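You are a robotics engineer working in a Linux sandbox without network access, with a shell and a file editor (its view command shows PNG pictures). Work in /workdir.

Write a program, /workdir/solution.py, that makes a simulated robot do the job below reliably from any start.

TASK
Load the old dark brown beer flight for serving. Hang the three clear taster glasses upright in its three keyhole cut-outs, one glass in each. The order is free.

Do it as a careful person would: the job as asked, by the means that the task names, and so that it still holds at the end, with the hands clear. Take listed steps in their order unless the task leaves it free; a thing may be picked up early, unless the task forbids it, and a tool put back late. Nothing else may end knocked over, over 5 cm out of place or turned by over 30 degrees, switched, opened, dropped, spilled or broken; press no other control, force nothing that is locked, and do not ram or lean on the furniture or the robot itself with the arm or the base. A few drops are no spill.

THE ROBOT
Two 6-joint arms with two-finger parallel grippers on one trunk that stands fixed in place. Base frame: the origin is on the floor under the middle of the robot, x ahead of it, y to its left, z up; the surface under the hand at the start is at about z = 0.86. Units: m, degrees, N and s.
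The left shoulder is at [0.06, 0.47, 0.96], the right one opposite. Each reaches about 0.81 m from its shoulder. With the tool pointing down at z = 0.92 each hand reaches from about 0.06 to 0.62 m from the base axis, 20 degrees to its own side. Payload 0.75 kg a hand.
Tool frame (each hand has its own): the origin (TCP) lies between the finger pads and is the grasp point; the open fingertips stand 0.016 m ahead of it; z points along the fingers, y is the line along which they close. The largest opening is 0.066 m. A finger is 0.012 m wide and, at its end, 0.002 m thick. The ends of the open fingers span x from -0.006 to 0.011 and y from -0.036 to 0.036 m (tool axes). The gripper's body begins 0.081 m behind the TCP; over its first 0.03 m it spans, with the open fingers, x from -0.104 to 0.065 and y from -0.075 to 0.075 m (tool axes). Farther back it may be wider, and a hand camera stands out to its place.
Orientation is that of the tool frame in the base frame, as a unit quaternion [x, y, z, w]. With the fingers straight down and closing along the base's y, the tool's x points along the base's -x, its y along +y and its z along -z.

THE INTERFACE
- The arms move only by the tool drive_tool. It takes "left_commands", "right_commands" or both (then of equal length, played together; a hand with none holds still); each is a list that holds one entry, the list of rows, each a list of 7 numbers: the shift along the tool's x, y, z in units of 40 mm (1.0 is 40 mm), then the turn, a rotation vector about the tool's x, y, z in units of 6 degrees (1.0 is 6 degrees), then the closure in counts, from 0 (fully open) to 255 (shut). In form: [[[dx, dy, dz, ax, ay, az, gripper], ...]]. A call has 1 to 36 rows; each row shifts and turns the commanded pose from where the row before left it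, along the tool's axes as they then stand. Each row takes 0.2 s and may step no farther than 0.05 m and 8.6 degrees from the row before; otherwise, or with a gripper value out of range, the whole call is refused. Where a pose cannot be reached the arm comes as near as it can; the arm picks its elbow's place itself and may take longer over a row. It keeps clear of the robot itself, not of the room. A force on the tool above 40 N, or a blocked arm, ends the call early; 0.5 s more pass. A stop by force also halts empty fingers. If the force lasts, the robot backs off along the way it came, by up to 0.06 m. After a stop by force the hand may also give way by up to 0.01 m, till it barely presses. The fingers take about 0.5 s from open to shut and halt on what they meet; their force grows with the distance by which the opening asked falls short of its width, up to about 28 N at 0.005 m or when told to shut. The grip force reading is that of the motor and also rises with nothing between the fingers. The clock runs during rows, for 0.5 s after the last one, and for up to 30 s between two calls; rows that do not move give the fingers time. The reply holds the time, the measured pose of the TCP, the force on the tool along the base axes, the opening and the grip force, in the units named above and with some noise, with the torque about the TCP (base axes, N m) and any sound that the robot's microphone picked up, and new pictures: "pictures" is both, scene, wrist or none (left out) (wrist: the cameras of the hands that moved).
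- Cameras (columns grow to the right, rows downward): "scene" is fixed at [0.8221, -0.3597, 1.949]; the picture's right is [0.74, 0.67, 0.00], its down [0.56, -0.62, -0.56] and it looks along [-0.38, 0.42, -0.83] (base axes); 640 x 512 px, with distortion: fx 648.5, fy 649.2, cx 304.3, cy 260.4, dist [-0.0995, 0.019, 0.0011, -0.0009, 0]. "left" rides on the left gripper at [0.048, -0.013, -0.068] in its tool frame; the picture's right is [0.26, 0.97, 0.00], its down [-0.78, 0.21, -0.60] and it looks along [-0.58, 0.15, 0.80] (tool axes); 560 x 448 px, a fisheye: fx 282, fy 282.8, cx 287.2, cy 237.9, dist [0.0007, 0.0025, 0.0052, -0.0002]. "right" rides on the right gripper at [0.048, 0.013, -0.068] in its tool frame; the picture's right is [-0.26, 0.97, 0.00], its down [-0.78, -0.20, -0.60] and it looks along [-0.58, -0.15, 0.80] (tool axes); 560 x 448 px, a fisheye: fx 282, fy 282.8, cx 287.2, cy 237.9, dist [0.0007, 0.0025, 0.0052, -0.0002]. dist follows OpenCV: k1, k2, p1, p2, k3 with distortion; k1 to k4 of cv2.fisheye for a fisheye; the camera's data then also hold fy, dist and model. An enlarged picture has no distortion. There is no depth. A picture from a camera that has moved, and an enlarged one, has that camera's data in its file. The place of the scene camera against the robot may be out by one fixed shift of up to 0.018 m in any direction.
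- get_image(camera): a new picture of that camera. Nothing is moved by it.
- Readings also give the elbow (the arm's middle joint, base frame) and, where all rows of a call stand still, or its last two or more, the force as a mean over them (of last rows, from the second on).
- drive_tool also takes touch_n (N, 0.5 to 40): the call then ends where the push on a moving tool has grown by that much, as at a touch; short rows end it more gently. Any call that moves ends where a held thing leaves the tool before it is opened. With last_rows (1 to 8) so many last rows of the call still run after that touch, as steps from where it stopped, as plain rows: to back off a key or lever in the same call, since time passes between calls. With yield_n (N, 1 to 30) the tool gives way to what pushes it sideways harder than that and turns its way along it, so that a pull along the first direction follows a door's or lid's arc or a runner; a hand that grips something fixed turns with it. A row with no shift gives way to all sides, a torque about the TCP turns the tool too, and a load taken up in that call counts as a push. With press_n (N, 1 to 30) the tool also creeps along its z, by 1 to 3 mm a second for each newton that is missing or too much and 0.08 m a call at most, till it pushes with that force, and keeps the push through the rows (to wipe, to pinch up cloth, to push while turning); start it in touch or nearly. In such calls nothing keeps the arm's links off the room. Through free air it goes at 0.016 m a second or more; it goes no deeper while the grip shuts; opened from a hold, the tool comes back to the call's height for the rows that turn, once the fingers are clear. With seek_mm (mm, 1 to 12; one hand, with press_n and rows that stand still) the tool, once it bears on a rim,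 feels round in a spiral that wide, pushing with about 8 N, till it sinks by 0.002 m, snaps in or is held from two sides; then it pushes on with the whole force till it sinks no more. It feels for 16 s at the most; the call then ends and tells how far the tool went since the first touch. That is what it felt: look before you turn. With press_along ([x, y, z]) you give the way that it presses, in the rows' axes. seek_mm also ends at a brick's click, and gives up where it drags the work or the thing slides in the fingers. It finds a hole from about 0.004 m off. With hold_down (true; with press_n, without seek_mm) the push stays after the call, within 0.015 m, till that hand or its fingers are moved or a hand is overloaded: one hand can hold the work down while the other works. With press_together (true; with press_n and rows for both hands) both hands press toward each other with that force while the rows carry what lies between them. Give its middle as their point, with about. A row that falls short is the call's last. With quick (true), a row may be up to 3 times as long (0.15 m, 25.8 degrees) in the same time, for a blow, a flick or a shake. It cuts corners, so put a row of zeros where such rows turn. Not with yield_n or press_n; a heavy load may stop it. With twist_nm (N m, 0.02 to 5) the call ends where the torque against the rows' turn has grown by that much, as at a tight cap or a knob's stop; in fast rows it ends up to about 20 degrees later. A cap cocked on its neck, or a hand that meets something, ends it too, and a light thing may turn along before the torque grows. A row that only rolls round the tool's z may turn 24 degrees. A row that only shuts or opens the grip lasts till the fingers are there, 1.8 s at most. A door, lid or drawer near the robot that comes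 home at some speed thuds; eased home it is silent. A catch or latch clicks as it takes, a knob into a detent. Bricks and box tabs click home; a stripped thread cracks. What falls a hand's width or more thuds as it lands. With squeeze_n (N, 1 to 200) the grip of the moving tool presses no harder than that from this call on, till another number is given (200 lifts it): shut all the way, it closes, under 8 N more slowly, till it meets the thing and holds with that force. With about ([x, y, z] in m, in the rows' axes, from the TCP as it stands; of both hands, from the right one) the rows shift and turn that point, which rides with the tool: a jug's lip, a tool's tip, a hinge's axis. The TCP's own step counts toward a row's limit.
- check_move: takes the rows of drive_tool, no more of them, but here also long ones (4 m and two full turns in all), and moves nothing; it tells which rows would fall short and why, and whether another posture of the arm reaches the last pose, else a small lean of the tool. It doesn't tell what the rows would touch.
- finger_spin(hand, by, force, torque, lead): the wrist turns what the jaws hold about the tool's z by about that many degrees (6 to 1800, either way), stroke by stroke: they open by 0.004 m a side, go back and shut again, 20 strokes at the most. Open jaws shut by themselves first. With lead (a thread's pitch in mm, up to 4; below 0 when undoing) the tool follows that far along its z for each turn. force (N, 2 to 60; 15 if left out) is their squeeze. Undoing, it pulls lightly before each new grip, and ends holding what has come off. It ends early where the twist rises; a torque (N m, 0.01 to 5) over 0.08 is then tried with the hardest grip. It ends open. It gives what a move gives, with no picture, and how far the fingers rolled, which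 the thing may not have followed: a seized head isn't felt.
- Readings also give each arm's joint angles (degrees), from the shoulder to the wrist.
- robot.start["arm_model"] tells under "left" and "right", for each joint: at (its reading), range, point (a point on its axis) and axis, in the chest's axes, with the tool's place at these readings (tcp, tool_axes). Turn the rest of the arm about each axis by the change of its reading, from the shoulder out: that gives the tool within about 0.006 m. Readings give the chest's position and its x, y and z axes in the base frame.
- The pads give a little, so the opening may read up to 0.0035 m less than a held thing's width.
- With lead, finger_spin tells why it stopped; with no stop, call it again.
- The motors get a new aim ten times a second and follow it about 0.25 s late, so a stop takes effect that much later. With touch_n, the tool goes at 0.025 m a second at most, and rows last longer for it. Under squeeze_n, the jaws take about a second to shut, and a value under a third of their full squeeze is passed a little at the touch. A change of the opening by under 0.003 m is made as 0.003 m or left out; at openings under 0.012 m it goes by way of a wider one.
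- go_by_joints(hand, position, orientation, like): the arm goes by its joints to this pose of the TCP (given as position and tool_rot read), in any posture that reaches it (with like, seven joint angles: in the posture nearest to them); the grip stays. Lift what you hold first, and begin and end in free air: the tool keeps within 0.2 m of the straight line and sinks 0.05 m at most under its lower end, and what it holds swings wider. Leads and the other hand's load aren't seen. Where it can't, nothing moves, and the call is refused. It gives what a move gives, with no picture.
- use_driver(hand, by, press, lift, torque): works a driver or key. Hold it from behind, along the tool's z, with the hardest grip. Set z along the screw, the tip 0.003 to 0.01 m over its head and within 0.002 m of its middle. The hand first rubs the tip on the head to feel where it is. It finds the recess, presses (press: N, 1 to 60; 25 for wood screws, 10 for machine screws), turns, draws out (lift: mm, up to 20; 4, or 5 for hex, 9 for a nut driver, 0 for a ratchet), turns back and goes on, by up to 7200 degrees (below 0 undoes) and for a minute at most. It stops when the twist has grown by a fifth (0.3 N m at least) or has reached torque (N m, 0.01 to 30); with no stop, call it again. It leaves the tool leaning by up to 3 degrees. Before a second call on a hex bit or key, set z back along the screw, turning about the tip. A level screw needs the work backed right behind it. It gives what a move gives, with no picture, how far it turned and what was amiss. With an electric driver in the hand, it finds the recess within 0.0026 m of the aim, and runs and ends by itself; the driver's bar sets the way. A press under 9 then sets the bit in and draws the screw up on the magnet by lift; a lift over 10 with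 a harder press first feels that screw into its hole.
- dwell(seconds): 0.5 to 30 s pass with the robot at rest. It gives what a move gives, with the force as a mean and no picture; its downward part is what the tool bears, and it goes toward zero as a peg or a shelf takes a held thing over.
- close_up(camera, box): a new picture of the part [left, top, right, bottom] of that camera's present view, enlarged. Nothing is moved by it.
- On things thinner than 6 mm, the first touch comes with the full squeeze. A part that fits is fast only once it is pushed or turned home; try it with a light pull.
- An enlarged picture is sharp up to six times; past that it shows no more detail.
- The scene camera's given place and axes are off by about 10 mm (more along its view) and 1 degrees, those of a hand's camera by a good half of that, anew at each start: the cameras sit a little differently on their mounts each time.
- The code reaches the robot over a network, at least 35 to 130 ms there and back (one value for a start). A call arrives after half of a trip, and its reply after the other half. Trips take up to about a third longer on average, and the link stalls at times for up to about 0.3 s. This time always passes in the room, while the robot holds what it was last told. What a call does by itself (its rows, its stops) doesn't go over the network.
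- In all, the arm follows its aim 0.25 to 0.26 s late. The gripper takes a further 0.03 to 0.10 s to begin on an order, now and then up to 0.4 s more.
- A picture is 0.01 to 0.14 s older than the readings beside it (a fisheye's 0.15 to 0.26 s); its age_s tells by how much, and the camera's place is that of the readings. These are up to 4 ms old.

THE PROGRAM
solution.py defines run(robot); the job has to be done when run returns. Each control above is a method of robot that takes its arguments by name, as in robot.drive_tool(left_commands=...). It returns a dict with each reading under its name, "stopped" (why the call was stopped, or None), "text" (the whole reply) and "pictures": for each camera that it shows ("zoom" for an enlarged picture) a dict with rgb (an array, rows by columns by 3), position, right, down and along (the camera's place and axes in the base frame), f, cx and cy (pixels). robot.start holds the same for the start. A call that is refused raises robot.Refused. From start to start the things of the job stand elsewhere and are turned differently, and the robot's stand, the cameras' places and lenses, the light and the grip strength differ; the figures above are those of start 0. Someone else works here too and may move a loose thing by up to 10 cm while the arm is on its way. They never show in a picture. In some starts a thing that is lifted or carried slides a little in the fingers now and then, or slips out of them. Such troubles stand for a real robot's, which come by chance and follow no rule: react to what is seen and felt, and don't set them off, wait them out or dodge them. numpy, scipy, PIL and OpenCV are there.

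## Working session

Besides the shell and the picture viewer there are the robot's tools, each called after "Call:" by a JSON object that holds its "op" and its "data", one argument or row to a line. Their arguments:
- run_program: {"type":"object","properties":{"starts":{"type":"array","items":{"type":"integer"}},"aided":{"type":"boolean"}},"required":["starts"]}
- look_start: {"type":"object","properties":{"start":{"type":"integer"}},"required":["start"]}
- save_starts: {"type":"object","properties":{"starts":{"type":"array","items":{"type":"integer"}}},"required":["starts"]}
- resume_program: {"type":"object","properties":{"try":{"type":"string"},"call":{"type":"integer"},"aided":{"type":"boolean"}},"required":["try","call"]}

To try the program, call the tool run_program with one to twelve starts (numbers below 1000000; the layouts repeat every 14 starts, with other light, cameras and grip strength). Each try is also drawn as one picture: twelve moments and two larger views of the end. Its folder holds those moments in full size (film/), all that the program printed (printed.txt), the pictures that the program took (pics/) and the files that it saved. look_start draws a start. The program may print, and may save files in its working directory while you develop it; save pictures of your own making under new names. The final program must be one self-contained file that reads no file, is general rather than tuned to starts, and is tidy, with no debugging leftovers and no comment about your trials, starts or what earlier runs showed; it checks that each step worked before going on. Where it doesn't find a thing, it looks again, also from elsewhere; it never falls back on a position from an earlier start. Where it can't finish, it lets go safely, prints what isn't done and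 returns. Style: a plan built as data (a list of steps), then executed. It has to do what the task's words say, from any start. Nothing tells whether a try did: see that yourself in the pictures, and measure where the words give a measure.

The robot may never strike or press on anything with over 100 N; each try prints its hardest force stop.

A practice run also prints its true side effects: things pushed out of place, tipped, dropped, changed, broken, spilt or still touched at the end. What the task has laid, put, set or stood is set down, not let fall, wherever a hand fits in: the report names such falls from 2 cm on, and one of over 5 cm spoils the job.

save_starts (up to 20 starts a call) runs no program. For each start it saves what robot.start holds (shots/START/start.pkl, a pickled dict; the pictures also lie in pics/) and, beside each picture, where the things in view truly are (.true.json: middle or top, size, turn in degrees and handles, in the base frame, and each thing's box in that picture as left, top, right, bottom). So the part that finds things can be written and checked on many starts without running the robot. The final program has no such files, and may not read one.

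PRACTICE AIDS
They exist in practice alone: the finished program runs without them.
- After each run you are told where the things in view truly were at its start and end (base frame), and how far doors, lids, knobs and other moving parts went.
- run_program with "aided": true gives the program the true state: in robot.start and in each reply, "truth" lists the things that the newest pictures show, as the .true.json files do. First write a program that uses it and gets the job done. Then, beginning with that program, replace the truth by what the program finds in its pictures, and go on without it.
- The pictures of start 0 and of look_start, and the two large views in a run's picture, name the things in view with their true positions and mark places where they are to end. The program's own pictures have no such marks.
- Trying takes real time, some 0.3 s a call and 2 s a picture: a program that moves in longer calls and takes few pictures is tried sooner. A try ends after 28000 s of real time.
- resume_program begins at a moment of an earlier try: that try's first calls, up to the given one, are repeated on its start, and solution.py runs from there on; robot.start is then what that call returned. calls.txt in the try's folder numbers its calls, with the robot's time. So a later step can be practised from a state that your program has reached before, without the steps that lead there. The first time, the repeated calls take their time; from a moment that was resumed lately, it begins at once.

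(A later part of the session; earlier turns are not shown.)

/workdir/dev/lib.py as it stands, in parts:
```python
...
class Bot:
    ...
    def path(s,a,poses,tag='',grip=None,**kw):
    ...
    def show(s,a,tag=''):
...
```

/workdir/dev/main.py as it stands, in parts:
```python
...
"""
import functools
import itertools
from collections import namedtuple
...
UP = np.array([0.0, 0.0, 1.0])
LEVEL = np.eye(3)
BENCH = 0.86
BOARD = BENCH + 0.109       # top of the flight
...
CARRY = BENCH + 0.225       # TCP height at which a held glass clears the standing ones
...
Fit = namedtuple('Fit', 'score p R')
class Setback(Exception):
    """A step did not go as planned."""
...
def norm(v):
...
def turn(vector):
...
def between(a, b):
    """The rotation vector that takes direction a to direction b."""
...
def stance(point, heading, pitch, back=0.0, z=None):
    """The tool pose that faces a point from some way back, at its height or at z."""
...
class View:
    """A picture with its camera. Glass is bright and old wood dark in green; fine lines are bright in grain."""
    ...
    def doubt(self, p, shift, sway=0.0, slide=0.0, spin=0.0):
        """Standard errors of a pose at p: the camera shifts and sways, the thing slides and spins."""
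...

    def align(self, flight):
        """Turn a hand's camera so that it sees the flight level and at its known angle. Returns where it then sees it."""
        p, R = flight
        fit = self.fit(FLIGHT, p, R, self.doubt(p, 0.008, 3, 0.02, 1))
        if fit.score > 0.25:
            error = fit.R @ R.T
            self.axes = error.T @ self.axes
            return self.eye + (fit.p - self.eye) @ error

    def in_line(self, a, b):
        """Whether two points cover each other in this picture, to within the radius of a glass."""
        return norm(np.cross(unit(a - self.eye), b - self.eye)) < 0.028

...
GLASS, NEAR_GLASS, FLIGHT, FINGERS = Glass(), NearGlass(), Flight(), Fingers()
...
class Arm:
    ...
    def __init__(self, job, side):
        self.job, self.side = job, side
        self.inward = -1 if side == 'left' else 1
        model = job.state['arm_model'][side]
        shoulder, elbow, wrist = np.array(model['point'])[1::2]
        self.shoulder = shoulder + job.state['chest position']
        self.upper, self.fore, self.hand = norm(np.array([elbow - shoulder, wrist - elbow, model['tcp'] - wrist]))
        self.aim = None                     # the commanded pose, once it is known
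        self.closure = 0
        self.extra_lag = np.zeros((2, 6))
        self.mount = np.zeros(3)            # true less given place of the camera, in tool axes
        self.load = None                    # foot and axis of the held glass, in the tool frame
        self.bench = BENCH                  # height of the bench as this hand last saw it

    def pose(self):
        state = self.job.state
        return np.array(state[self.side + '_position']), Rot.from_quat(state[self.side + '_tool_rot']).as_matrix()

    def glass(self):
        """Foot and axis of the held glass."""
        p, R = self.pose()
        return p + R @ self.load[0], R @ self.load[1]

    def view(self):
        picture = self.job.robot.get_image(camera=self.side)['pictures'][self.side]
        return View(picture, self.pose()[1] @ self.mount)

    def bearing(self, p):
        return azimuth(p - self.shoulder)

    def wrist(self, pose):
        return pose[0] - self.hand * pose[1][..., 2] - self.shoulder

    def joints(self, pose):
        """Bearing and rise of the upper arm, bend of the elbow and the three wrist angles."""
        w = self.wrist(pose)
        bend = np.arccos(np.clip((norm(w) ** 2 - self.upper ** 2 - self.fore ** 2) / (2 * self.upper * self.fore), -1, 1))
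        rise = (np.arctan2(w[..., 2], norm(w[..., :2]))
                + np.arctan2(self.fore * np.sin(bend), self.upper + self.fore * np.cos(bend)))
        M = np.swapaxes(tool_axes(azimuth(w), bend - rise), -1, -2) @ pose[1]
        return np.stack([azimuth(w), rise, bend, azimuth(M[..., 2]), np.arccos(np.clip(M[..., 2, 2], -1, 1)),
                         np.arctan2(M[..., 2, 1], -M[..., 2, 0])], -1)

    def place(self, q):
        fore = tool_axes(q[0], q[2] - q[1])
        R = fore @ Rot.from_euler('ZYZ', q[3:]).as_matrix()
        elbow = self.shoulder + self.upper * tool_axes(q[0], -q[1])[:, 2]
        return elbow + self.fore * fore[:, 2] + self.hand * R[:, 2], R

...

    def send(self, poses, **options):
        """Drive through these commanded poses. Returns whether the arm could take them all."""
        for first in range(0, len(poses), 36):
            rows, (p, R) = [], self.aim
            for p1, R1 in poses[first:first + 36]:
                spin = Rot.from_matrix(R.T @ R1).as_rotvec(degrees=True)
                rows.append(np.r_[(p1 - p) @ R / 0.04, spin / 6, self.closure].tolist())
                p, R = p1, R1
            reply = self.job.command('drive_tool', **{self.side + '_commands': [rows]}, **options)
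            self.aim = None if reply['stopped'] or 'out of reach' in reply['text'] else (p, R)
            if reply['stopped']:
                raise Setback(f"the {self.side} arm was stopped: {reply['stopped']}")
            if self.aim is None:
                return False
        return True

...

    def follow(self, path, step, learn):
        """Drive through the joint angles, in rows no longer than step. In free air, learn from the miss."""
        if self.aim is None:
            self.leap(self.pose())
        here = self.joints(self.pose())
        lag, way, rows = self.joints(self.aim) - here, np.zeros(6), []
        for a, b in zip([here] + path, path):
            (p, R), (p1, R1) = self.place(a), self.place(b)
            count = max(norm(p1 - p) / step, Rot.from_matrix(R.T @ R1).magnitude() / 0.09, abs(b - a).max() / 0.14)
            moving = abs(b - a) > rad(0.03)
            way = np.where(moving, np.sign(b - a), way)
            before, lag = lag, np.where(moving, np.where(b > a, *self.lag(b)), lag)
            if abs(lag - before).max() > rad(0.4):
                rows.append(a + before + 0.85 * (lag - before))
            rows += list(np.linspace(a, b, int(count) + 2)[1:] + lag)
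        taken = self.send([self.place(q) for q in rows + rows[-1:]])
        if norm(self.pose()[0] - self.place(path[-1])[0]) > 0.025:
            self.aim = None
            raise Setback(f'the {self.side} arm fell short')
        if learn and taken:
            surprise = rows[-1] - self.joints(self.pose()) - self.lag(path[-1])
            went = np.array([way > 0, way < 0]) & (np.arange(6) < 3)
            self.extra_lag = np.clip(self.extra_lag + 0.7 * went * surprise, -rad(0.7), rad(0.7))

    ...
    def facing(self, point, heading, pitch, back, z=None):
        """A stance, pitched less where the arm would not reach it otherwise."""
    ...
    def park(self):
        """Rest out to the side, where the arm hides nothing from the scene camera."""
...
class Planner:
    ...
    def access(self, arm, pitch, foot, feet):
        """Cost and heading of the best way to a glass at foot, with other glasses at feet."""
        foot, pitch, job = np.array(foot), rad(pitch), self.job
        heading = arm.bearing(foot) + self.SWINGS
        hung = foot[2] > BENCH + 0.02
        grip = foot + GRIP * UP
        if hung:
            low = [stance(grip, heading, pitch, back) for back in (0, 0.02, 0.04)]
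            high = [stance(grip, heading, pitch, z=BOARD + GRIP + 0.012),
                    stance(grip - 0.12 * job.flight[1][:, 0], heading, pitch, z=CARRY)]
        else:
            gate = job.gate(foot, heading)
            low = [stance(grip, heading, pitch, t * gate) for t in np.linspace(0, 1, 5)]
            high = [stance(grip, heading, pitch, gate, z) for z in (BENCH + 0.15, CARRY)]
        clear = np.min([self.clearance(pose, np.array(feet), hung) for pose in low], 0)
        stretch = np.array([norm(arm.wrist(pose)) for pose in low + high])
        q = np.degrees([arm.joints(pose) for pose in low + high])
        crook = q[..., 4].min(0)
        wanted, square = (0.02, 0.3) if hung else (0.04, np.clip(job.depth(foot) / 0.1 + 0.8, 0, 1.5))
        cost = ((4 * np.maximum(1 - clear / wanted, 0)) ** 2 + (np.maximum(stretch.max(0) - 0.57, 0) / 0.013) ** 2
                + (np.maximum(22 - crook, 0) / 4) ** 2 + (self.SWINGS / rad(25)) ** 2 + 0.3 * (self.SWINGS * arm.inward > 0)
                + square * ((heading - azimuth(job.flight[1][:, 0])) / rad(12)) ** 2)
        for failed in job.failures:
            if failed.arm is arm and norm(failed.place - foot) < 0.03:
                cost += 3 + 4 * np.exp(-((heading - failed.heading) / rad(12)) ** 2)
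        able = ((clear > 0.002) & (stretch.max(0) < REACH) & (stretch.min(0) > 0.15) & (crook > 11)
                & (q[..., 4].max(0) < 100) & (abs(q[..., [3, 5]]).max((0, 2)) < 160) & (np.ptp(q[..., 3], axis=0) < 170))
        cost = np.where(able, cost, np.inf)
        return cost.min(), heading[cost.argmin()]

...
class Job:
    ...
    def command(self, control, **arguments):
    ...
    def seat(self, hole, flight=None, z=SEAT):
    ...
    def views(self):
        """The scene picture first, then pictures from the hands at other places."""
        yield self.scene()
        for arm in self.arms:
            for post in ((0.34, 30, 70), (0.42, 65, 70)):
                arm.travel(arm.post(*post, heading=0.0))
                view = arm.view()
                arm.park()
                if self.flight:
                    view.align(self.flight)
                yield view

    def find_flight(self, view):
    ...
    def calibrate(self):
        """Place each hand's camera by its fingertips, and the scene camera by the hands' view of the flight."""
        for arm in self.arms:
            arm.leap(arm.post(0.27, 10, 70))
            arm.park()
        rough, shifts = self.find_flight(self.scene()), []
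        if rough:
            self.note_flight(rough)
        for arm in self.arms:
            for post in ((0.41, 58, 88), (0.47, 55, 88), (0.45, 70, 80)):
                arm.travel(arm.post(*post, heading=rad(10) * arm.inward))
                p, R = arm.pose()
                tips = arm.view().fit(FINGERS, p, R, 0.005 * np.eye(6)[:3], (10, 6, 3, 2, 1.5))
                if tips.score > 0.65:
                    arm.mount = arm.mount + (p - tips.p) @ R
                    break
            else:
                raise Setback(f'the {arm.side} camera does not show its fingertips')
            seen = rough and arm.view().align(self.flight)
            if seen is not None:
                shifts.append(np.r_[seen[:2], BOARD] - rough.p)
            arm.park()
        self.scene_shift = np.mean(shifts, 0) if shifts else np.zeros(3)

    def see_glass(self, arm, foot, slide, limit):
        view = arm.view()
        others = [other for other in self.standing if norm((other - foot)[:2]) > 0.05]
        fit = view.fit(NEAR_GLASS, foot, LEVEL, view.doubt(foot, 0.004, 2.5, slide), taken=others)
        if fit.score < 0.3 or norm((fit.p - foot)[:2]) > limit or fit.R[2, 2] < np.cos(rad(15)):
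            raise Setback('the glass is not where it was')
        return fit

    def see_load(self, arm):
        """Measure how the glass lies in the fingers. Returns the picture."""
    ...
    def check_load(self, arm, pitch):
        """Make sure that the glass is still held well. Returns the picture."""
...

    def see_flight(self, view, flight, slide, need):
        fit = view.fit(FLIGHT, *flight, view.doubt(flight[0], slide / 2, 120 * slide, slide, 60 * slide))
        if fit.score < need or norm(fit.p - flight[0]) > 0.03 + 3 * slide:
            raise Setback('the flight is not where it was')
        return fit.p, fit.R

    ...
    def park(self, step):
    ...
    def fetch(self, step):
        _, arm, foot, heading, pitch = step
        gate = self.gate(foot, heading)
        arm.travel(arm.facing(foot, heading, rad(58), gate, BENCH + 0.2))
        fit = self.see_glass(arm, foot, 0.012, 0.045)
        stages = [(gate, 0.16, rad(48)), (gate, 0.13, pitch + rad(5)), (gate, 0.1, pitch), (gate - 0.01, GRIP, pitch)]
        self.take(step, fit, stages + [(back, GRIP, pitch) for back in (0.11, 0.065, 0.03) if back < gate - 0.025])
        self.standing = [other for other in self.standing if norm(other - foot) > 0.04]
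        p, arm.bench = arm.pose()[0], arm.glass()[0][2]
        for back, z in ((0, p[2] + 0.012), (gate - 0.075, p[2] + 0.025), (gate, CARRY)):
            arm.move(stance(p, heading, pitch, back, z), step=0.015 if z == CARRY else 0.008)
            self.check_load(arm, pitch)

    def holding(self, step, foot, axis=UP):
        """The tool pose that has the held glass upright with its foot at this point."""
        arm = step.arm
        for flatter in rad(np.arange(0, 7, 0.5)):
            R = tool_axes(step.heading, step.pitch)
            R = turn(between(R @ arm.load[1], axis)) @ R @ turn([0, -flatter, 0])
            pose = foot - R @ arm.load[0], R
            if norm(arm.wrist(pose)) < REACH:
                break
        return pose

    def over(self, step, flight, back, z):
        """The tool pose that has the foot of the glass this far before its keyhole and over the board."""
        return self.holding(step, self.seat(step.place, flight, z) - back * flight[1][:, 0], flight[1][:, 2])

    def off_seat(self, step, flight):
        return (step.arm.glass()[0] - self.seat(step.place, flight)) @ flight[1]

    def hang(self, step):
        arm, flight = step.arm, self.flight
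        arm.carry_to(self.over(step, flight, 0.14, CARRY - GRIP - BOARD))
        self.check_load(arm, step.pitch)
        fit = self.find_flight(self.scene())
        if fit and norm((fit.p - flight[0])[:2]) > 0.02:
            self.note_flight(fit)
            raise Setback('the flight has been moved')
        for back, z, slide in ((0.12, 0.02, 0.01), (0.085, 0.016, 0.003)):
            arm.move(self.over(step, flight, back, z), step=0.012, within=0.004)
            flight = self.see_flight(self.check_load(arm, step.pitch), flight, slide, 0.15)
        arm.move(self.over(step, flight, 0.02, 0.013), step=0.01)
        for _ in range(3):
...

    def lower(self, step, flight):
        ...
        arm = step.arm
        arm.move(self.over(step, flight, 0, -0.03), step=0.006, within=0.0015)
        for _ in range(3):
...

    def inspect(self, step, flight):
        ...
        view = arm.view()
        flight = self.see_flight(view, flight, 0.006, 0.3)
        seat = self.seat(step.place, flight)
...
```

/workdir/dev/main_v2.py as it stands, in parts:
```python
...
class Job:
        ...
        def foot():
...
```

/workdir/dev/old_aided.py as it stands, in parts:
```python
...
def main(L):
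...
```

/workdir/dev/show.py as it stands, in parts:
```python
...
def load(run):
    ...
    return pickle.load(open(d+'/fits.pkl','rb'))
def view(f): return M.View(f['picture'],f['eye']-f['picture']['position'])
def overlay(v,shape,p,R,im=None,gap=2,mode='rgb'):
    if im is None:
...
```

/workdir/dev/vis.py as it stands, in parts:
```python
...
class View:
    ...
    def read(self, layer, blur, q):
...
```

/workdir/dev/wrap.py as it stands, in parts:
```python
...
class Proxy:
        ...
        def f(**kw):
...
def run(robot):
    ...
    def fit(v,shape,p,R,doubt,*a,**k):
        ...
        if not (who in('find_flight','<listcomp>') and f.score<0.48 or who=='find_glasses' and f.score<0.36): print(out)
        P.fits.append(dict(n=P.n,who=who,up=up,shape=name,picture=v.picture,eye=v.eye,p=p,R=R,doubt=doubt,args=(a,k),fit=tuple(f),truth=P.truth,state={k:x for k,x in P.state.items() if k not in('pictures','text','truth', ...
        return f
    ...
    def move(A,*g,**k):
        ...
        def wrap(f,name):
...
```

```bash
cd /workdir; cp dev/main.py dev/main_v4.py; python - <<'E'
s=open('dev/main.py').read()
def rep(a,b):
    global s
    assert s.count(a)==1,(s.count(a),a)
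    s=s.replace(a,b)
def cut(a,b,new):
    global s
    i=s.index(a); j=s.index(b,i); s=s[:i]+new+s[j:]

cut('    def align(self, flight):','    def in_line','''    def swivel(self, rotation, about):
        self.eye, self.axes = about + rotation @ (self.eye - about), rotation @ self.axes

''')
rep('''        self.aim = None                     # the commanded pose, once it is known
''','''        self.aim = None                     # the commanded joint angles, once they are known
''')
rep('''        self.load = None                    # foot''','''        self.twist = LEVEL                  # turns the hand from how it is read to how it truly lies
        self.load = None                    # foot''')
rep('''        return np.array(state[self.side + '_position']), Rot.from_quat(state[self.side + '_tool_rot']).as_matrix()
''','''        return np.array(state[self.side + '_position']), self.twist @ Rot.from_quat(state[self.side + '_tool_rot']).as_matrix()
''')
rep('''        return View(picture, self.pose()[1] @ self.mount)
''','''        p, R = self.pose()
        view = View(picture, self.twist.T @ R @ self.mount)
        view.swivel(self.twist, p)
        return view

    def correct(self, view, fit, rotation):
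        """Put this much of how a thing seems turned down to the hand's reading. Returns the fit without it."""
        p = self.pose()[0]
        self.twist = rotation @ self.twist
        view.swivel(rotation, p)
        return Fit(fit.score, p + rotation @ (fit.p - p), rotation @ fit.R)
''')
rep("return pose[0] - self.hand * pose[1][..., 2] - self.shoulder","return pose[0] - self.hand * pose[1][..., 2] @ self.twist - self.shoulder")
rep("-1, -2) @ pose[1]\n","-1, -2) @ self.twist.T @ pose[1]\n")
rep('''    def place(self, q):
''','''    def place(self, q):
        """The pose that is read at these joint angles."""
''')
cut('    def send(self','    def follow(','''    def send(self, path, **options):
        """Command these joint angles, one a row. Returns whether the arm could take them all."""
        for part in (path[i:i + 36] for i in range(0, len(path), 36)):
            poses = [self.place(q) for q in [self.aim] + part]
            rows = [[*(p1 - p) @ R / 0.04, *Rot.from_matrix(R.T @ R1).as_rotvec(degrees=True) / 6, self.closure]
                    for (p, R), (p1, R1) in zip(poses, poses[1:])]
            reply = self.job.command('drive_tool', **{self.side + '_commands': [np.array(rows).tolist()]}, **options)
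            self.aim = None if reply['stopped'] or 'out of reach' in reply['text'] else part[-1]
            if reply['stopped']:
                raise Setback(f"the {self.side} arm was stopped: {reply['stopped']}")
            if self.aim is None:
                return False
        return True

    def leap(self, pose):
        """Go by the joints. This also tells what the commanded pose is."""
        self.job.command('go_by_joints', hand=self.side, position=pose[0].tolist(),
                         orientation=Rot.from_matrix(self.twist.T @ pose[1]).as_quat().tolist(),
                         like=self.job.state[self.side + '_joint angles'])
        self.aim = self.joints(pose)

''')
rep("lag, way, rows = self.joints(self.aim) - here,","lag, way, rows = self.aim - here,")
rep("taken = self.send([self.place(q) for q in rows + rows[-1:]])","taken = self.send(rows + rows[-1:])")
rep("0.57, 0) / 0.013) ** 2","0.57, 0) / 0.007) ** 2")
rep('''                if self.flight:
                    view.align(self.flight)
                yield view
''','''                yield view
''')
rep('''                view = arm.view()
                arm.park()
''','''                view = arm.view()
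                if self.flight:
                    with contextlib.suppress(Setback):
                        self.see_flight(arm, view, self.flight, 0.015, 0.25)
                arm.park()
''')
rep("import functools\n","import contextlib\nimport functools\n")
rep('''            seen = rough and arm.view().align(self.flight)
            if seen is not None:
                shifts.append(np.r_[seen[:2], BOARD] - rough.p)
''','''            if rough:
                with contextlib.suppress(Setback):
                    seen, _ = self.see_flight(arm, arm.view(), self.flight, 0.02, 0.25)
                    shifts.append(np.r_[seen[:2], BOARD] - rough.p)
''')
cut('    def see_flight(','    # Steps','''    def see_flight(self, arm, view, flight, slide, need):
        """Where the hand sees the flight. It is level and its angle is known, which tells how the hand is turned."""
        p, R = flight
        fit = view.fit(FLIGHT, p, R, view.doubt(p, slide / 2, 180 * slide, slide, 50 * slide))
        if fit.score > need:
            fit = arm.correct(view, fit, R @ fit.R.T)
        if fit.score <= need or norm(fit.p - p) > 0.03 + 3 * slide:
            raise Setback('the flight is not where it was')
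        return fit.p, R

''')
rep("flight = self.see_flight(self.check_load(arm, step.pitch), flight, slide, 0.15)","flight = self.see_flight(arm, self.check_load(arm, step.pitch), flight, slide, 0.15)")
rep("flight = self.see_flight(view, flight, 0.006, 0.3)","flight = self.see_flight(arm, view, flight, 0.008, 0.3)")
rep('''            raise Setback('the glass is not where it was')
        return fit
''','''            raise Setback('the glass is not where it was')
        on_bench = foot[2] < BENCH + 0.025
        return arm.correct(view, fit, turn(0.5 * on_bench * between(fit.R[:, 2], UP)))
''')
rep("arm.move(stance(p, heading, pitch, back, z), step=0.015 if z == CARRY else 0.008)","arm.move(arm.facing(p, heading, pitch, back, z), step=0.015 if z == CARRY else 0.008)")
rep('''    def holding(self, step, foot, axis=UP):''','''    def holding(self, step, foot):''')
rep("turn(between(R @ arm.load[1], axis))","turn(between(R @ arm.load[1], UP))")
rep("- back * flight[1][:, 0], flight[1][:, 2])","- back * flight[1][:, 0])")
rep('''        return (step.arm.glass()[0] - self.seat(step.place, flight)) @ flight[1]''','''        return step.arm.glass()[0] - self.seat(step.place, flight)''')
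rep("self.over(step, flight, 0, -0.03), step=0.006, within=0.0015)","self.over(step, flight, 0, -0.03), step=0.006, within=0.0015, free=False)")
open('dev/main.py','w').write(s)

s=open('dev/wrap.py').read()
rep("eye=v.eye,","eye=v.eye,axes=v.axes,")
open('dev/wrap.py','w').write(s)
s=open('dev/show.py').read()
rep("def view(f): return M.View(f['picture'],f['eye']-f['picture']['position'])","""def view(f):
    v=M.View(f['picture'],f['eye']-f['picture']['position']); v.axes=f.get('axes',v.axes); return v""")
open('dev/show.py','w').write(s)
E
python dev/tplan.py | cut -c1-250; grep -n "self.aim" dev/main.py
```

```text
0 0.6s fetch l [0.394 0.067] h-35 sw15 p25 | hang l 2 h-19 sw21 p25 | fetch l [0.443 0.336] h-4 sw15 p30 | hang l 1 h-13 sw21 p30 | fetch l [ 0.457 -0.13 ] h-42 sw15 p30 | hang l 0 h-6 sw21 p30
1 0.6s fetch l [0.35  0.194] h-35 sw9 p30 | hang l 2 h-19 sw21 p30 | fetch l [ 0.414 -0.008] h-32 sw21 p30 | hang l 1 h-12 sw21 p30 | fetch l [ 0.406 -0.144] h-40 sw21 p30 | hang l 0 h-10 sw15 p30
2 0.6s fetch l [0.284 0.005] h-49 sw15 p30 | hang l 1 h-19 sw21 p30 | fetch l [0.418 0.3  ] h-16 sw9 p30 | hang l 0 h-13 sw21 p30 | fetch r [ 0.403 -0.218] h21 sw-15 p30 | hang r 2 h20 sw-21 p30
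3 1.1s fetch l [0.447 0.275] h-12 sw15 p30 | hang l 1 h-13 sw21 p30 | fetch l [ 0.346 -0.038] h-40 sw21 p30 | hang l 0 h-6 sw21 p30 | fetch r [ 0.424 -0.195] h22 sw-15 p20 | hang r 2 h21 sw-21 p20
4 1.7s fetch l [0.482 0.034] h-31 sw15 p20 | hang l 1 h-20 sw15 p20 | fetch l [ 0.424 -0.151] h-45 sw15 p30 | hang l 0 h-14 sw15 p30 | fetch r [ 0.673 -0.205] h2 sw-21 p20 | hang r 2 h21 sw-15 p20
5 0.6s fetch l [0.508 0.336] h-2 sw15 p30 | hang l 1 h-13 sw21 p30 | fetch l [0.415 0.034] h-30 sw21 p30 | hang l 0 h-6 sw21 p30 | fetch r [ 0.416 -0.205] h22 sw-15 p20 | hang r 2 h21 sw-21 p20
6 0.6s fetch l [0.353 0.251] h-28 sw9 p30 | hang l 1 h-17 sw21 p30 | fetch l [ 0.405 -0.016] h-34 sw21 p30 | hang l 0 h-10 sw21 p30 | fetch r [ 0.425 -0.202] h21 sw-15 p30 | hang r 2 h23 sw-15 p30
7 1.8s fetch l [0.44 0.32] h-7 sw15 p30 | hang l 1 h-13 sw21 p30 | fetch l [ 0.405 -0.122] h-39 sw21 p30 | hang l 0 h-6 sw21 p30 | fetch r [ 0.526 -0.172] h12 sw-21 p20 | hang r 2 h21 sw-21 p20
8 0.6s fetch l [0.364 0.184] h-28 sw15 p25 | hang l 2 h-19 sw21 p25 | fetch l [0.338 0.076] h-40 sw15 p30 | hang l 1 h-13 sw21 p30 | fetch l [ 0.382 -0.083] h-39 sw21 p30 | hang l 0 h-6 sw21 p30
9 0.6s fetch l [0.421 0.355] h-9 sw9 p30 | hang l 2 h-16 sw21 p30 | fetch l [0.393 0.137] h-30 sw15 p30 | hang l 1 h-10 sw21 p30 | fetch l [ 0.484 -0.03 ] h-29 sw21 p30 | hang l 0 h-8 sw15 p30
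10 1.6s fetch l [0.353 0.19 ] h-29 sw15 p30 | hang l 1 h-16 sw21 p30 | fetch l [ 0.42  -0.011] h-32 sw21 p30 | hang l 0 h-9 sw21 p30 | fetch r [ 0.491 -0.174] h7 sw-27 p30 | hang r 2 h23 sw-21 p30
11 2.2s fetch l [0.354 0.069] h-39 sw15 p30 | hang l 2 h-16 sw21 p30 | fetch r [ 0.588 -0.054] h17 sw-21 p30 | stand r [0.402 0.15 ] h46 sw-15 p30 | fetch l [0.402 0.15 ] h-28 sw15 p30 | hang l 1 h-10 sw21 p30 | fetch l [0.536 0.385] h5 sw15 p30 | ha
12 0.6s fetch l [0.305 0.064] h-44 sw15 p30 | hang l 1 h-19 sw21 p30 | fetch r [ 0.344 -0.17 ] h32 sw-15 p30 | hang r 2 h20 sw-21 p30 | fetch l [0.441 0.289] h-10 sw15 p30 | hang l 0 h-13 sw21 p30
13 1.2s fetch l [0.325 0.212] h-35 sw9 p30 | hang l 1 h-13 sw21 p30 | fetch l [ 0.333 -0.087] h-43 sw21 p30 | hang l 0 h-6 sw21 p30 | fetch r [ 0.505 -0.168] h13 sw-21 p20 | hang r 2 h21 sw-21 p20
0.93614715 [-1.904 -7.247 -1.21 ]
292:        self.aim = None                     # the commanded joint angles, once they are known
356:            poses = [self.place(q) for q in [self.aim] + part]
360:            self.aim = None if reply['stopped'] or 'out of reach' in reply['text'] else part[-1]
363:            if self.aim is None:
372:        self.aim = self.joints(pose)
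376:        if self.aim is None:
379:        lag, way, rows = self.aim - here, np.zeros(6), []
391:            self.aim = None
429:        if self.aim is None:
432:        self.send([self.aim] * 4, squeeze_n=SQUEEZE)
```

Call:
{"op": "run_program", "data": {
  "starts": [0,1,2,3,6,9,10,11,12,13],
  "aided": true
}}

```text
start 0: the program ran to its end; ended at 548 s after 336 calls; force stops 0; side effects: none; picture: runs/013_start0/film.png
truly, at the start (base frame, m): taster glass middle [0.443, 0.336, 0.913], turned 38.0 degrees; old beer flight first keyhole top [0.602, 0.19, 0.906], turned -90.0 degrees; taster glass middle [0.394, 0.067, 0.913], turned 132.0 degrees; old beer flight second keyhole top [0.602, 0.1, 0.906], turned -90.0 degrees; taster glass middle [0.457, -0.13, 0.913], turned -159.0 degrees; old beer flight third keyhole top [0.601, 0.01, 0.906], turned -90.0 degrees; grimy carriage bolt middle [0.577, 0.234, 0.917], turned -90.0 degrees; small-headed carriage bolt middle [0.575, -0.033, 0.917], turned -90.0 degrees; old beer flight middle [0.633, 0.1, 0.959], turned -90.0 degrees; grimy carriage bolt middle [0.693, 0.233, 0.917], turned -90.0 degrees; top tool drawer middle [0.452, 0.069, 0.713], slid to 0.0 (shut 0.0, open 0.36)
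truly, at the end (base frame, m): taster glass middle [0.6, 0.189, 0.964], turned 161.0 degrees; old beer flight first keyhole top [0.602, 0.19, 0.906], turned -90.0 degrees; taster glass middle [0.602, 0.099, 0.963], turned 35.0 degrees; old beer flight second keyhole top [0.602, 0.099, 0.906], turned -90.0 degrees; taster glass middle [0.601, 0.009, 0.96], turned -156.0 degrees; old beer flight third keyhole top [0.601, 0.009, 0.906], turned -90.0 degrees
truly, parts that move: top tool drawer slides from 0 (shut) to 360 (open) mm: 0 at the start, 0 to 0 on the way, 0 at the end; top supply drawer slides from 0 (shut) to 360 (open) mm: 0 at the start, 0 to 0 on the way, 0 at the end; work light button slides from 0 (shut) to 2 (open) mm: -0 at the start, -0 to -0 on the way, -0 at the end; first toolbox latch turns from 0 (shut) to 80 (open) degrees: -0 at the start, -0 to -0 on the way, -0 at the end; second toolbox latch turns from 0 (shut) to 80 (open) degrees: -0 at the start, -0 to -0 on the way, -0 at the end; toolbox handle turns from 0 (shut) to 90 (open) degrees: -0 at the start, -0 to -0 on the way, -0 at the end; middle tool drawer slides from 0 (shut) to 360 (open) mm: 0 at the start, 0 to 0 on the way, 0 at the end; toolbox lid turns from 0 (shut) to 100 (open) degrees: -0 at the start, -0 to -0 on the way, -0 at the end
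#133 Looking again, because the glass has slid in the fingers.
#160 Looking again, because the glass is not where it was.
#252 Looking again, because the glass has slid in the fingers.
#336 Done: a glass hangs in each of the three keyholes.

start 1: the program ran to its end; ended at 514 s after 314 calls; force stops 0; side effects: none; picture: runs/013_start1/film.png
truly, at the start (base frame, m): taster glass middle [0.35, 0.194, 0.913], turned -177.0 degrees; old beer flight first keyhole top [0.552, 0.24, 0.906], turned -90.0 degrees; taster glass middle [0.414, -0.008, 0.913], turned 177.0 degrees; old beer flight second keyhole top [0.552, 0.15, 0.906], turned -90.0 degrees; taster glass middle [0.406, -0.144, 0.913], turned -101.0 degrees; old beer flight third keyhole top [0.551, 0.06, 0.906], turned -90.0 degrees; grimy carriage bolt middle [0.527, 0.284, 0.917], turned -90.0 degrees; small-headed carriage bolt middle [0.525, 0.017, 0.917], turned -90.0 degrees; old beer flight middle [0.583, 0.15, 0.959], turned -90.0 degrees; grimy carriage bolt middle [0.643, 0.283, 0.917], turned -90.0 degrees; top tool drawer middle [0.402, 0.119, 0.713], slid to 0.0 (shut 0.0, open 0.36); grimy carriage bolt middle [0.641, 0.025, 0.917], turned -90.0 degrees; oak flight board middle [0.58, -0.35, 0.975], turned -90.0 degrees
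truly, at the end (base frame, m): taster glass middle [0.55, 0.24, 0.963], turned -64.0 degrees; old beer flight first keyhole top [0.552, 0.24, 0.906], turned -90.0 degrees; taster glass middle [0.552, 0.15, 0.963], turned 170.0 degrees; old beer flight second keyhole top [0.551, 0.149, 0.906], turned -90.0 degrees; taster glass middle [0.55, 0.059, 0.96], turned -153.0 degrees; old beer flight third keyhole top [0.551, 0.06, 0.906], turned -90.0 degrees
truly, parts that move: top tool drawer slides from 0 (shut) to 360 (open) mm: 0 at the start, 0 to 0 on the way, 0 at the end; top supply drawer slides from 0 (shut) to 360 (open) mm: 0 at the start, 0 to 0 on the way, 0 at the end; work light button slides from 0 (shut) to 2 (open) mm: -0 at the start, -0 to -0 on the way, -0 at the end; first toolbox latch turns from 0 (shut) to 80 (open) degrees: -0 at the start, -0 to -0 on the way, -0 at the end; second toolbox latch turns from 0 (shut) to 80 (open) degrees: -0 at the start, -0 to -0 on the way, -0 at the end; toolbox handle turns from 0 (shut) to 90 (open) degrees: -0 at the start, -0 to -0 on the way, -0 at the end
#31 Looking again, because the glass is not where it was.
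#63 Looking again, because the glass has slid in the fingers.
#174 Looking again, because the glass has slid in the fingers.
#314 Done: a glass hangs in each of the three keyholes.

start 2: the program ran to its end; ended at 362 s after 199 calls; force stops 0; side effects: none; picture: runs/013_start2/film.png
truly, at the start (base frame, m): taster glass middle [0.418, 0.3, 0.913], turned 177.0 degrees; old beer flight first keyhole top [0.552, 0.14, 0.906], turned -90.0 degrees; taster glass middle [0.284, 0.005, 0.913], turned 82.0 degrees; old beer flight second keyhole top [0.552, 0.05, 0.906], turned -90.0 degrees; taster glass middle [0.403, -0.218, 0.913], turned -111.0 degrees; old beer flight third keyhole top [0.551, -0.04, 0.906], turned -90.0 degrees; grimy carriage bolt middle [0.527, 0.185, 0.917], turned -90.0 degrees; small-headed carriage bolt middle [0.525, -0.083, 0.917], turned -90.0 degrees; old beer flight middle [0.583, 0.05, 0.959], turned -90.0 degrees; grimy carriage bolt middle [0.643, 0.183, 0.917], turned -90.0 degrees; grimy carriage bolt middle [0.641, -0.075, 0.917], turned -90.0 degrees
truly, at the end (base frame, m): taster glass middle [0.552, 0.14, 0.959], turned -178.0 degrees; old beer flight first keyhole top [0.552, 0.14, 0.906], turned -90.0 degrees; taster glass middle [0.551, 0.049, 0.962], turned 109.0 degrees; taster glass middle [0.551, -0.04, 0.963], turned -113.0 degrees; old beer flight third keyhole top [0.551, -0.04, 0.906], turned -90.0 degrees
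truly, parts that move: top tool drawer slides from 0 (shut) to 360 (open) mm: 0 at the start, 0 to 0 on the way, 0 at the end; top supply drawer slides from 0 (shut) to 360 (open) mm: 0 at the start, 0 to 0 on the way, 0 at the end; first toolbox latch turns from 0 (shut) to 80 (open) degrees: -0 at the start, -0 to -0 on the way, -0 at the end; second toolbox latch turns from 0 (shut) to 80 (open) degrees: -0 at the start, -0 to -0 on the way, -0 at the end; toolbox handle turns from 0 (shut) to 90 (open) degrees: -0 at the start, -0 to -0 on the way, -0 at the end; toolbox lid turns from 0 (shut) to 100 (open) degrees: -0 at the start, -0 to -0 on the way, -0 at the end; work light button slides from 0 (shut) to 2 (open) mm: -0 at the start, -0 to -0 on the way, -0 at the end
#138 Looking again, because the glass is not where it was.
#199 Done: a glass hangs in each of the three keyholes.

start 3: the program ran to its end; ended at 411 s after 240 calls; force stops 0; side effects: none; picture: runs/013_start3/film.png
truly, at the start (base frame, m): taster glass middle [0.447, 0.275, 0.913], turned -80.0 degrees; taster glass middle [0.346, -0.038, 0.913], turned -55.0 degrees; taster glass middle [0.424, -0.195, 0.913], turned -130.0 degrees; old beer flight third keyhole top [0.601, 0.01, 0.906], turned -90.0 degrees; small-headed carriage bolt middle [0.575, -0.033, 0.917], turned -90.0 degrees; work light button middle [0.51, 0.418, 1.153], slid to -0.0 (shut 0.0, open 0.002); old beer flight middle [0.633, 0.1, 0.959], turned -90.0 degrees
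truly, at the end (base frame, m): taster glass middle [0.601, 0.19, 0.963], turned -38.0 degrees; old beer flight first keyhole top [0.602, 0.19, 0.906], turned -90.0 degrees; taster glass middle [0.6, 0.1, 0.965], turned -38.0 degrees; old beer flight second keyhole top [0.601, 0.1, 0.906], turned -90.0 degrees; taster glass middle [0.601, 0.01, 0.963], turned -42.0 degrees; old beer flight third keyhole top [0.601, 0.01, 0.906], turned -90.0 degrees
truly, parts that move: work light button slides from 0 (shut) to 2 (open) mm: -0 at the start, -0 to -0 on the way, -0 at the end; top supply drawer slides from 0 (shut) to 360 (open) mm: 0 at the start, 0 to 0 on the way, 0 at the end; top tool drawer slides from 0 (shut) to 360 (open) mm: 0 at the start, 0 to 0 on the way, 0 at the end; second toolbox latch turns from 0 (shut) to 80 (open) degrees: -0 at the start, -0 to -0 on the way, -0 at the end; first toolbox latch turns from 0 (shut) to 80 (open) degrees: -0 at the start, -0 to -0 on the way, -0 at the end; toolbox handle turns from 0 (shut) to 90 (open) degrees: -0 at the start, -0 to -0 on the way, -0 at the end; toolbox lid turns from 0 (shut) to 100 (open) degrees: -0 at the start, -0 to -0 on the way, -0 at the end
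#28 Looking again, because the glass is not where it was.
#89 Looking again, because the glass is not seen in its keyhole.
#240 Done: a glass hangs in each of the three keyholes.

start 6: the program ran to its end; ended at 387 s after 221 calls; force stops 0; side effects: none; picture: runs/013_start6/film.png
truly, at the start (base frame, m): taster glass middle [0.353, 0.251, 0.913], turned 91.0 degrees; old beer flight first keyhole top [0.602, 0.14, 0.906], turned -90.0 degrees; taster glass middle [0.405, -0.016, 0.913], turned 45.0 degrees; old beer flight second keyhole top [0.602, 0.05, 0.906], turned -90.0 degrees; taster glass middle [0.425, -0.202, 0.913], turned -117.0 degrees; old beer flight third keyhole top [0.601, -0.04, 0.906], turned -90.0 degrees; work light button middle [0.51, 0.368, 1.153], slid to -0.0 (shut 0.0, open 0.002); grimy carriage bolt middle [0.577, 0.185, 0.917], turned -90.0 degrees; small-headed carriage bolt middle [0.575, -0.083, 0.917], turned -90.0 degrees; old beer flight middle [0.633, 0.05, 0.959], turned -90.0 degrees; top tool drawer middle [0.452, 0.019, 0.713], slid to 0.0 (shut 0.0, open 0.36)
truly, at the end (base frame, m): taster glass middle [0.601, 0.14, 0.963], turned 61.0 degrees; old beer flight first keyhole top [0.602, 0.14, 0.906], turned -90.0 degrees; taster glass middle [0.6, 0.05, 0.963], turned 94.0 degrees; old beer flight second keyhole top [0.602, 0.05, 0.906], turned -90.0 degrees; taster glass middle [0.601, -0.04, 0.96], turned -102.0 degrees; old beer flight third keyhole top [0.601, -0.04, 0.906], turned -90.0 degrees
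truly, parts that move: work light button slides from 0 (shut) to 2 (open) mm: -0 at the start, -0 to -0 on the way, -0 at the end; top tool drawer slides from 0 (shut) to 360 (open) mm: 0 at the start, 0 to 0 on the way, 0 at the end; top supply drawer slides from 0 (shut) to 360 (open) mm: 0 at the start, 0 to 0 on the way, 0 at the end; first toolbox latch turns from 0 (shut) to 80 (open) degrees: -0 at the start, -0 to -0 on the way, -0 at the end; second toolbox latch turns from 0 (shut) to 80 (open) degrees: -0 at the start, -0 to -0 on the way, -0 at the end; toolbox handle turns from 0 (shut) to 90 (open) degrees: -0 at the start, -0 to -0 on the way, -0 at the end; toolbox lid turns from 0 (shut) to 100 (open) degrees: -0 at the start, -0 to -0 on the way, -0 at the end
#91 Looking again, because the glass is not where it was.
#221 Done: a glass hangs in each of the three keyholes.

start 9: the program ran to its end; ended at 321 s after 190 calls; force stops 0; side effects: none; picture: runs/013_start9/film.png
truly, at the start (base frame, m): taster glass middle [0.421, 0.355, 0.913], turned -115.0 degrees; old beer flight first keyhole top [0.602, 0.24, 0.906], turned -90.0 degrees; taster glass middle [0.393, 0.137, 0.913], turned -82.0 degrees; taster glass middle [0.484, -0.03, 0.913], turned 0.0 degrees; old beer flight third keyhole top [0.601, 0.06, 0.906], turned -90.0 degrees; grimy carriage bolt middle [0.577, 0.285, 0.917], turned -90.0 degrees; small-headed carriage bolt middle [0.575, 0.017, 0.917], turned -90.0 degrees; old beer flight middle [0.633, 0.15, 0.959], turned -90.0 degrees; grimy carriage bolt middle [0.693, 0.283, 0.917], turned -90.0 degrees; top tool drawer middle [0.452, 0.119, 0.713], slid to 0.0 (shut 0.0, open 0.36);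 grimy carriage bolt middle [0.691, 0.025, 0.917], turned -90.0 degrees
truly, at the end (base frame, m): taster glass middle [0.6, 0.241, 0.96], turned 22.0 degrees; old beer flight first keyhole top [0.602, 0.24, 0.906], turned -90.0 degrees; taster glass middle [0.601, 0.15, 0.962], turned -70.0 degrees; old beer flight second keyhole top [0.601, 0.15, 0.906], turned -90.0 degrees; taster glass middle [0.601, 0.06, 0.961], turned -126.0 degrees; old beer flight third keyhole top [0.6, 0.06, 0.906], turned -90.0 degrees
truly, parts that move: top tool drawer slides from 0 (shut) to 360 (open) mm: 0 at the start, 0 to 0 on the way, 0 at the end; top supply drawer slides from 0 (shut) to 360 (open) mm: 0 at the start, 0 to 0 on the way, 0 at the end; work light button slides from 0 (shut) to 2 (open) mm: -0 at the start, -0 to -0 on the way, -0 at the end; first toolbox latch turns from 0 (shut) to 80 (open) degrees: -0 at the start, -0 to -0 on the way, -0 at the end; second toolbox latch turns from 0 (shut) to 80 (open) degrees: -0 at the start, -0 to -0 on the way, -0 at the end; toolbox handle turns from 0 (shut) to 90 (open) degrees: -0 at the start, -0 to -0 on the way, -0 at the end; toolbox lid turns from 0 (shut) to 100 (open) degrees: -0 at the start, -0 to -0 on the way, -0 at the end; middle tool drawer slides from 0 (shut) to 360 (open) mm: 0 at the start, 0 to 0 on the way, 0 at the end
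#190 Done: a glass hangs in each of the three keyholes.

start 10: the program ran to its end; ended at 366 s after 210 calls; force stops 0; side effects: none; picture: runs/013_start10/film.png
truly, at the start (base frame, m): taster glass middle [0.353, 0.19, 0.913], turned 137.0 degrees; old beer flight first keyhole top [0.552, 0.19, 0.906], turned -90.0 degrees; taster glass middle [0.42, -0.011, 0.913], turned -17.0 degrees; old beer flight second keyhole top [0.552, 0.1, 0.906], turned -90.0 degrees; taster glass middle [0.491, -0.174, 0.913], turned -162.0 degrees; old beer flight third keyhole top [0.551, 0.01, 0.906], turned -90.0 degrees; grimy carriage bolt middle [0.527, 0.235, 0.917], turned -90.0 degrees; small-headed carriage bolt middle [0.525, -0.033, 0.917], turned -90.0 degrees; old beer flight middle [0.583, 0.1, 0.959], turned -90.0 degrees; grimy carriage bolt middle [0.643, 0.233, 0.917], turned -90.0 degrees; grimy carriage bolt middle [0.641, -0.025, 0.917], turned -90.0 degrees; top tool drawer middle [0.402, 0.069, 0.713], slid to 0.0 (shut 0.0, open 0.36)
truly, at the end (base frame, m): taster glass middle [0.551, 0.19, 0.963], turned 15.0 degrees; old beer flight first keyhole top [0.552, 0.19, 0.906], turned -90.0 degrees; taster glass middle [0.551, 0.099, 0.962], turned 134.0 degrees; old beer flight second keyhole top [0.552, 0.099, 0.906], turned -90.0 degrees; taster glass middle [0.551, 0.01, 0.96], turned -129.0 degrees; old beer flight third keyhole top [0.551, 0.01, 0.906], turned -90.0 degrees
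truly, parts that move: top tool drawer slides from 0 (shut) to 360 (open) mm: 0 at the start, 0 to 0 on the way, 0 at the end; work light button slides from 0 (shut) to 2 (open) mm: -0 at the start, -0 to -0 on the way, -0 at the end; first toolbox latch turns from 0 (shut) to 80 (open) degrees: -0 at the start, -0 to -0 on the way, -0 at the end; second toolbox latch turns from 0 (shut) to 80 (open) degrees: -0 at the start, -0 to -0 on the way, -0 at the end; toolbox handle turns from 0 (shut) to 90 (open) degrees: -0 at the start, -0 to -0 on the way, -0 at the end; toolbox lid turns from 0 (shut) to 100 (open) degrees: -0 at the start, -0 to -0 on the way, -0 at the end
#28 Looking again, because the glass is not where it was.
#210 Done: a glass hangs in each of the three keyholes.

start 11: the program ran to its end; ended at 371 s after 217 calls; force stops 0; side effects: none; picture: runs/013_start11/film.png
truly, at the start (base frame, m): taster glass middle [0.536, 0.385, 0.913], turned 97.0 degrees; taster glass middle [0.354, 0.069, 0.913], turned 129.0 degrees; taster glass middle [0.588, -0.054, 0.913], turned -102.0 degrees; old beer flight third keyhole top [0.601, 0.06, 0.906], turned -90.0 degrees; small-headed carriage bolt middle [0.575, 0.017, 0.917], turned -90.0 degrees; work light button middle [0.51, 0.468, 1.153], slid to -0.0 (shut 0.0, open 0.002)
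truly, at the end (base frame, m): taster glass middle [0.601, 0.24, 0.963], turned 170.0 degrees; old beer flight first keyhole top [0.602, 0.24, 0.906], turned -90.0 degrees; taster glass middle [0.601, 0.149, 0.961], turned 80.0 degrees; old beer flight second keyhole top [0.602, 0.15, 0.906], turned -90.0 degrees; taster glass middle [0.601, 0.06, 0.963], turned -89.0 degrees; old beer flight third keyhole top [0.601, 0.06, 0.906], turned -90.0 degrees
truly, parts that move: work light button slides from 0 (shut) to 2 (open) mm: -0 at the start, -0 to -0 on the way, -0 at the end; top supply drawer slides from 0 (shut) to 360 (open) mm: 0 at the start, 0 to 0 on the way, 0 at the end; top tool drawer slides from 0 (shut) to 360 (open) mm: 0 at the start, 0 to 0 on the way, 0 at the end; first toolbox latch turns from 0 (shut) to 80 (open) degrees: -0 at the start, -0 to -0 on the way, -0 at the end; computer power button slides from 0 (shut) to 2 (open) mm: -0 at the start, -0 to -0 on the way, -0 at the end; second toolbox latch turns from 0 (shut) to 80 (open) degrees: -0 at the start, -0 to -0 on the way, -0 at the end; toolbox handle turns from 0 (shut) to 90 (open) degrees: -0 at the start, -0 to -0 on the way, -0 at the end; toolbox lid turns from 0 (shut) to 100 (open) degrees: -0 at the start, -0 to -0 on the way, -0 at the end
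#217 Done: a glass hangs in each of the three keyholes.

start 12: the program ran to its end; ended at 362 s after 215 calls; force stops 0; side effects: none; picture: runs/013_start12/film.png
truly, at the start (base frame, m): taster glass middle [0.441, 0.289, 0.913], turned -132.0 degrees; old beer flight first keyhole top [0.552, 0.14, 0.906], turned -90.0 degrees; taster glass middle [0.305, 0.064, 0.913], turned -28.0 degrees; old beer flight second keyhole top [0.552, 0.05, 0.906], turned -90.0 degrees; taster glass middle [0.344, -0.17, 0.913], turned -167.0 degrees; old beer flight third keyhole top [0.551, -0.04, 0.906], turned -90.0 degrees; grimy carriage bolt middle [0.527, 0.185, 0.917], turned -90.0 degrees; small-headed carriage bolt middle [0.525, -0.083, 0.917], turned -90.0 degrees; old beer flight middle [0.583, 0.05, 0.959], turned -90.0 degrees; grimy carriage bolt middle [0.643, 0.183, 0.917], turned -90.0 degrees; grimy carriage bolt middle [0.641, -0.075, 0.917], turned -90.0 degrees
truly, at the end (base frame, m): taster glass middle [0.552, 0.14, 0.962], turned 8.0 degrees; old beer flight first keyhole top [0.552, 0.14, 0.906], turned -90.0 degrees; taster glass middle [0.551, 0.05, 0.96], turned -153.0 degrees; old beer flight second keyhole top [0.551, 0.05, 0.906], turned -90.0 degrees; taster glass middle [0.55, -0.04, 0.96], turned -178.0 degrees; old beer flight third keyhole top [0.551, -0.04, 0.906], turned -90.0 degrees
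truly, parts that move: top tool drawer slides from 0 (shut) to 360 (open) mm: 0 at the start, 0 to 0 on the way, 0 at the end; top supply drawer slides from 0 (shut) to 360 (open) mm: 0 at the start, 0 to 0 on the way, 0 at the end; work light button slides from 0 (shut) to 2 (open) mm: -0 at the start, -0 to -0 on the way, -0 at the end; first toolbox latch turns from 0 (shut) to 80 (open) degrees: -0 at the start, -0 to -0 on the way, -0 at the end; second toolbox latch turns from 0 (shut) to 80 (open) degrees: -0 at the start, -0 to -0 on the way, -0 at the end; toolbox handle turns from 0 (shut) to 90 (open) degrees: -0 at the start, -0 to -0 on the way, -0 at the end; toolbox lid turns from 0 (shut) to 100 (open) degrees: -0 at the start, -0 to -0 on the way, -0 at the end
#28 Looking again, because the glass is not where it was.
#215 Done: a glass hangs in each of the three keyholes.

start 13: the program ran to its end; ended at 426 s after 252 calls; force stops 0; side effects: none; picture: runs/013_start13/film.png
truly, at the start (base frame, m): taster glass middle [0.325, 0.212, 0.913], turned 118.0 degrees; old beer flight first keyhole top [0.602, 0.19, 0.906], turned -90.0 degrees; taster glass middle [0.333, -0.087, 0.913], turned 167.0 degrees; old beer flight second keyhole top [0.602, 0.1, 0.906], turned -90.0 degrees; taster glass middle [0.505, -0.168, 0.913], turned 109.0 degrees; old beer flight third keyhole top [0.601, 0.01, 0.906], turned -90.0 degrees; small-headed carriage bolt middle [0.575, -0.033, 0.917], turned -90.0 degrees; grimy carriage bolt middle [0.577, 0.235, 0.917], turned -90.0 degrees; old beer flight middle [0.633, 0.1, 0.959], turned -90.0 degrees; top tool drawer middle [0.452, 0.069, 0.713], slid to 0.0 (shut 0.0, open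 0.36)
truly, at the end (base frame, m): taster glass middle [0.6, 0.194, 0.959], turned -155.0 degrees; old beer flight first keyhole top [0.601, 0.194, 0.906], turned -91.0 degrees; taster glass middle [0.599, 0.103, 0.961], turned 130.0 degrees; old beer flight second keyhole top [0.599, 0.103, 0.906], turned -91.0 degrees; taster glass middle [0.596, 0.014, 0.96], turned 100.0 degrees; old beer flight third keyhole top [0.597, 0.014, 0.906], turned -91.0 degrees
truly, parts that move: top tool drawer slides from 0 (shut) to 360 (open) mm: 0 at the start, 0 to 0 on the way, 0 at the end; top supply drawer slides from 0 (shut) to 360 (open) mm: 0 at the start, 0 to 0 on the way, 0 at the end; second toolbox latch turns from 0 (shut) to 80 (open) degrees: -0 at the start, -0 to -0 on the way, -0 at the end; work light button slides from 0 (shut) to 2 (open) mm: -0 at the start, -0 to -0 on the way, -0 at the end; first toolbox latch turns from 0 (shut) to 80 (open) degrees: -0 at the start, -0 to -0 on the way, -0 at the end; toolbox handle turns from 0 (shut) to 90 (open) degrees: -0 at the start, -0 to -0 on the way, -0 at the end; toolbox lid turns from 0 (shut) to 100 (open) degrees: -0 at the start, -0 to -0 on the way, -0 at the end
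#49 Looking again, because the glass has slid in the fingers.
#252 Done: a glass hangs in each of the three keyholes.
```

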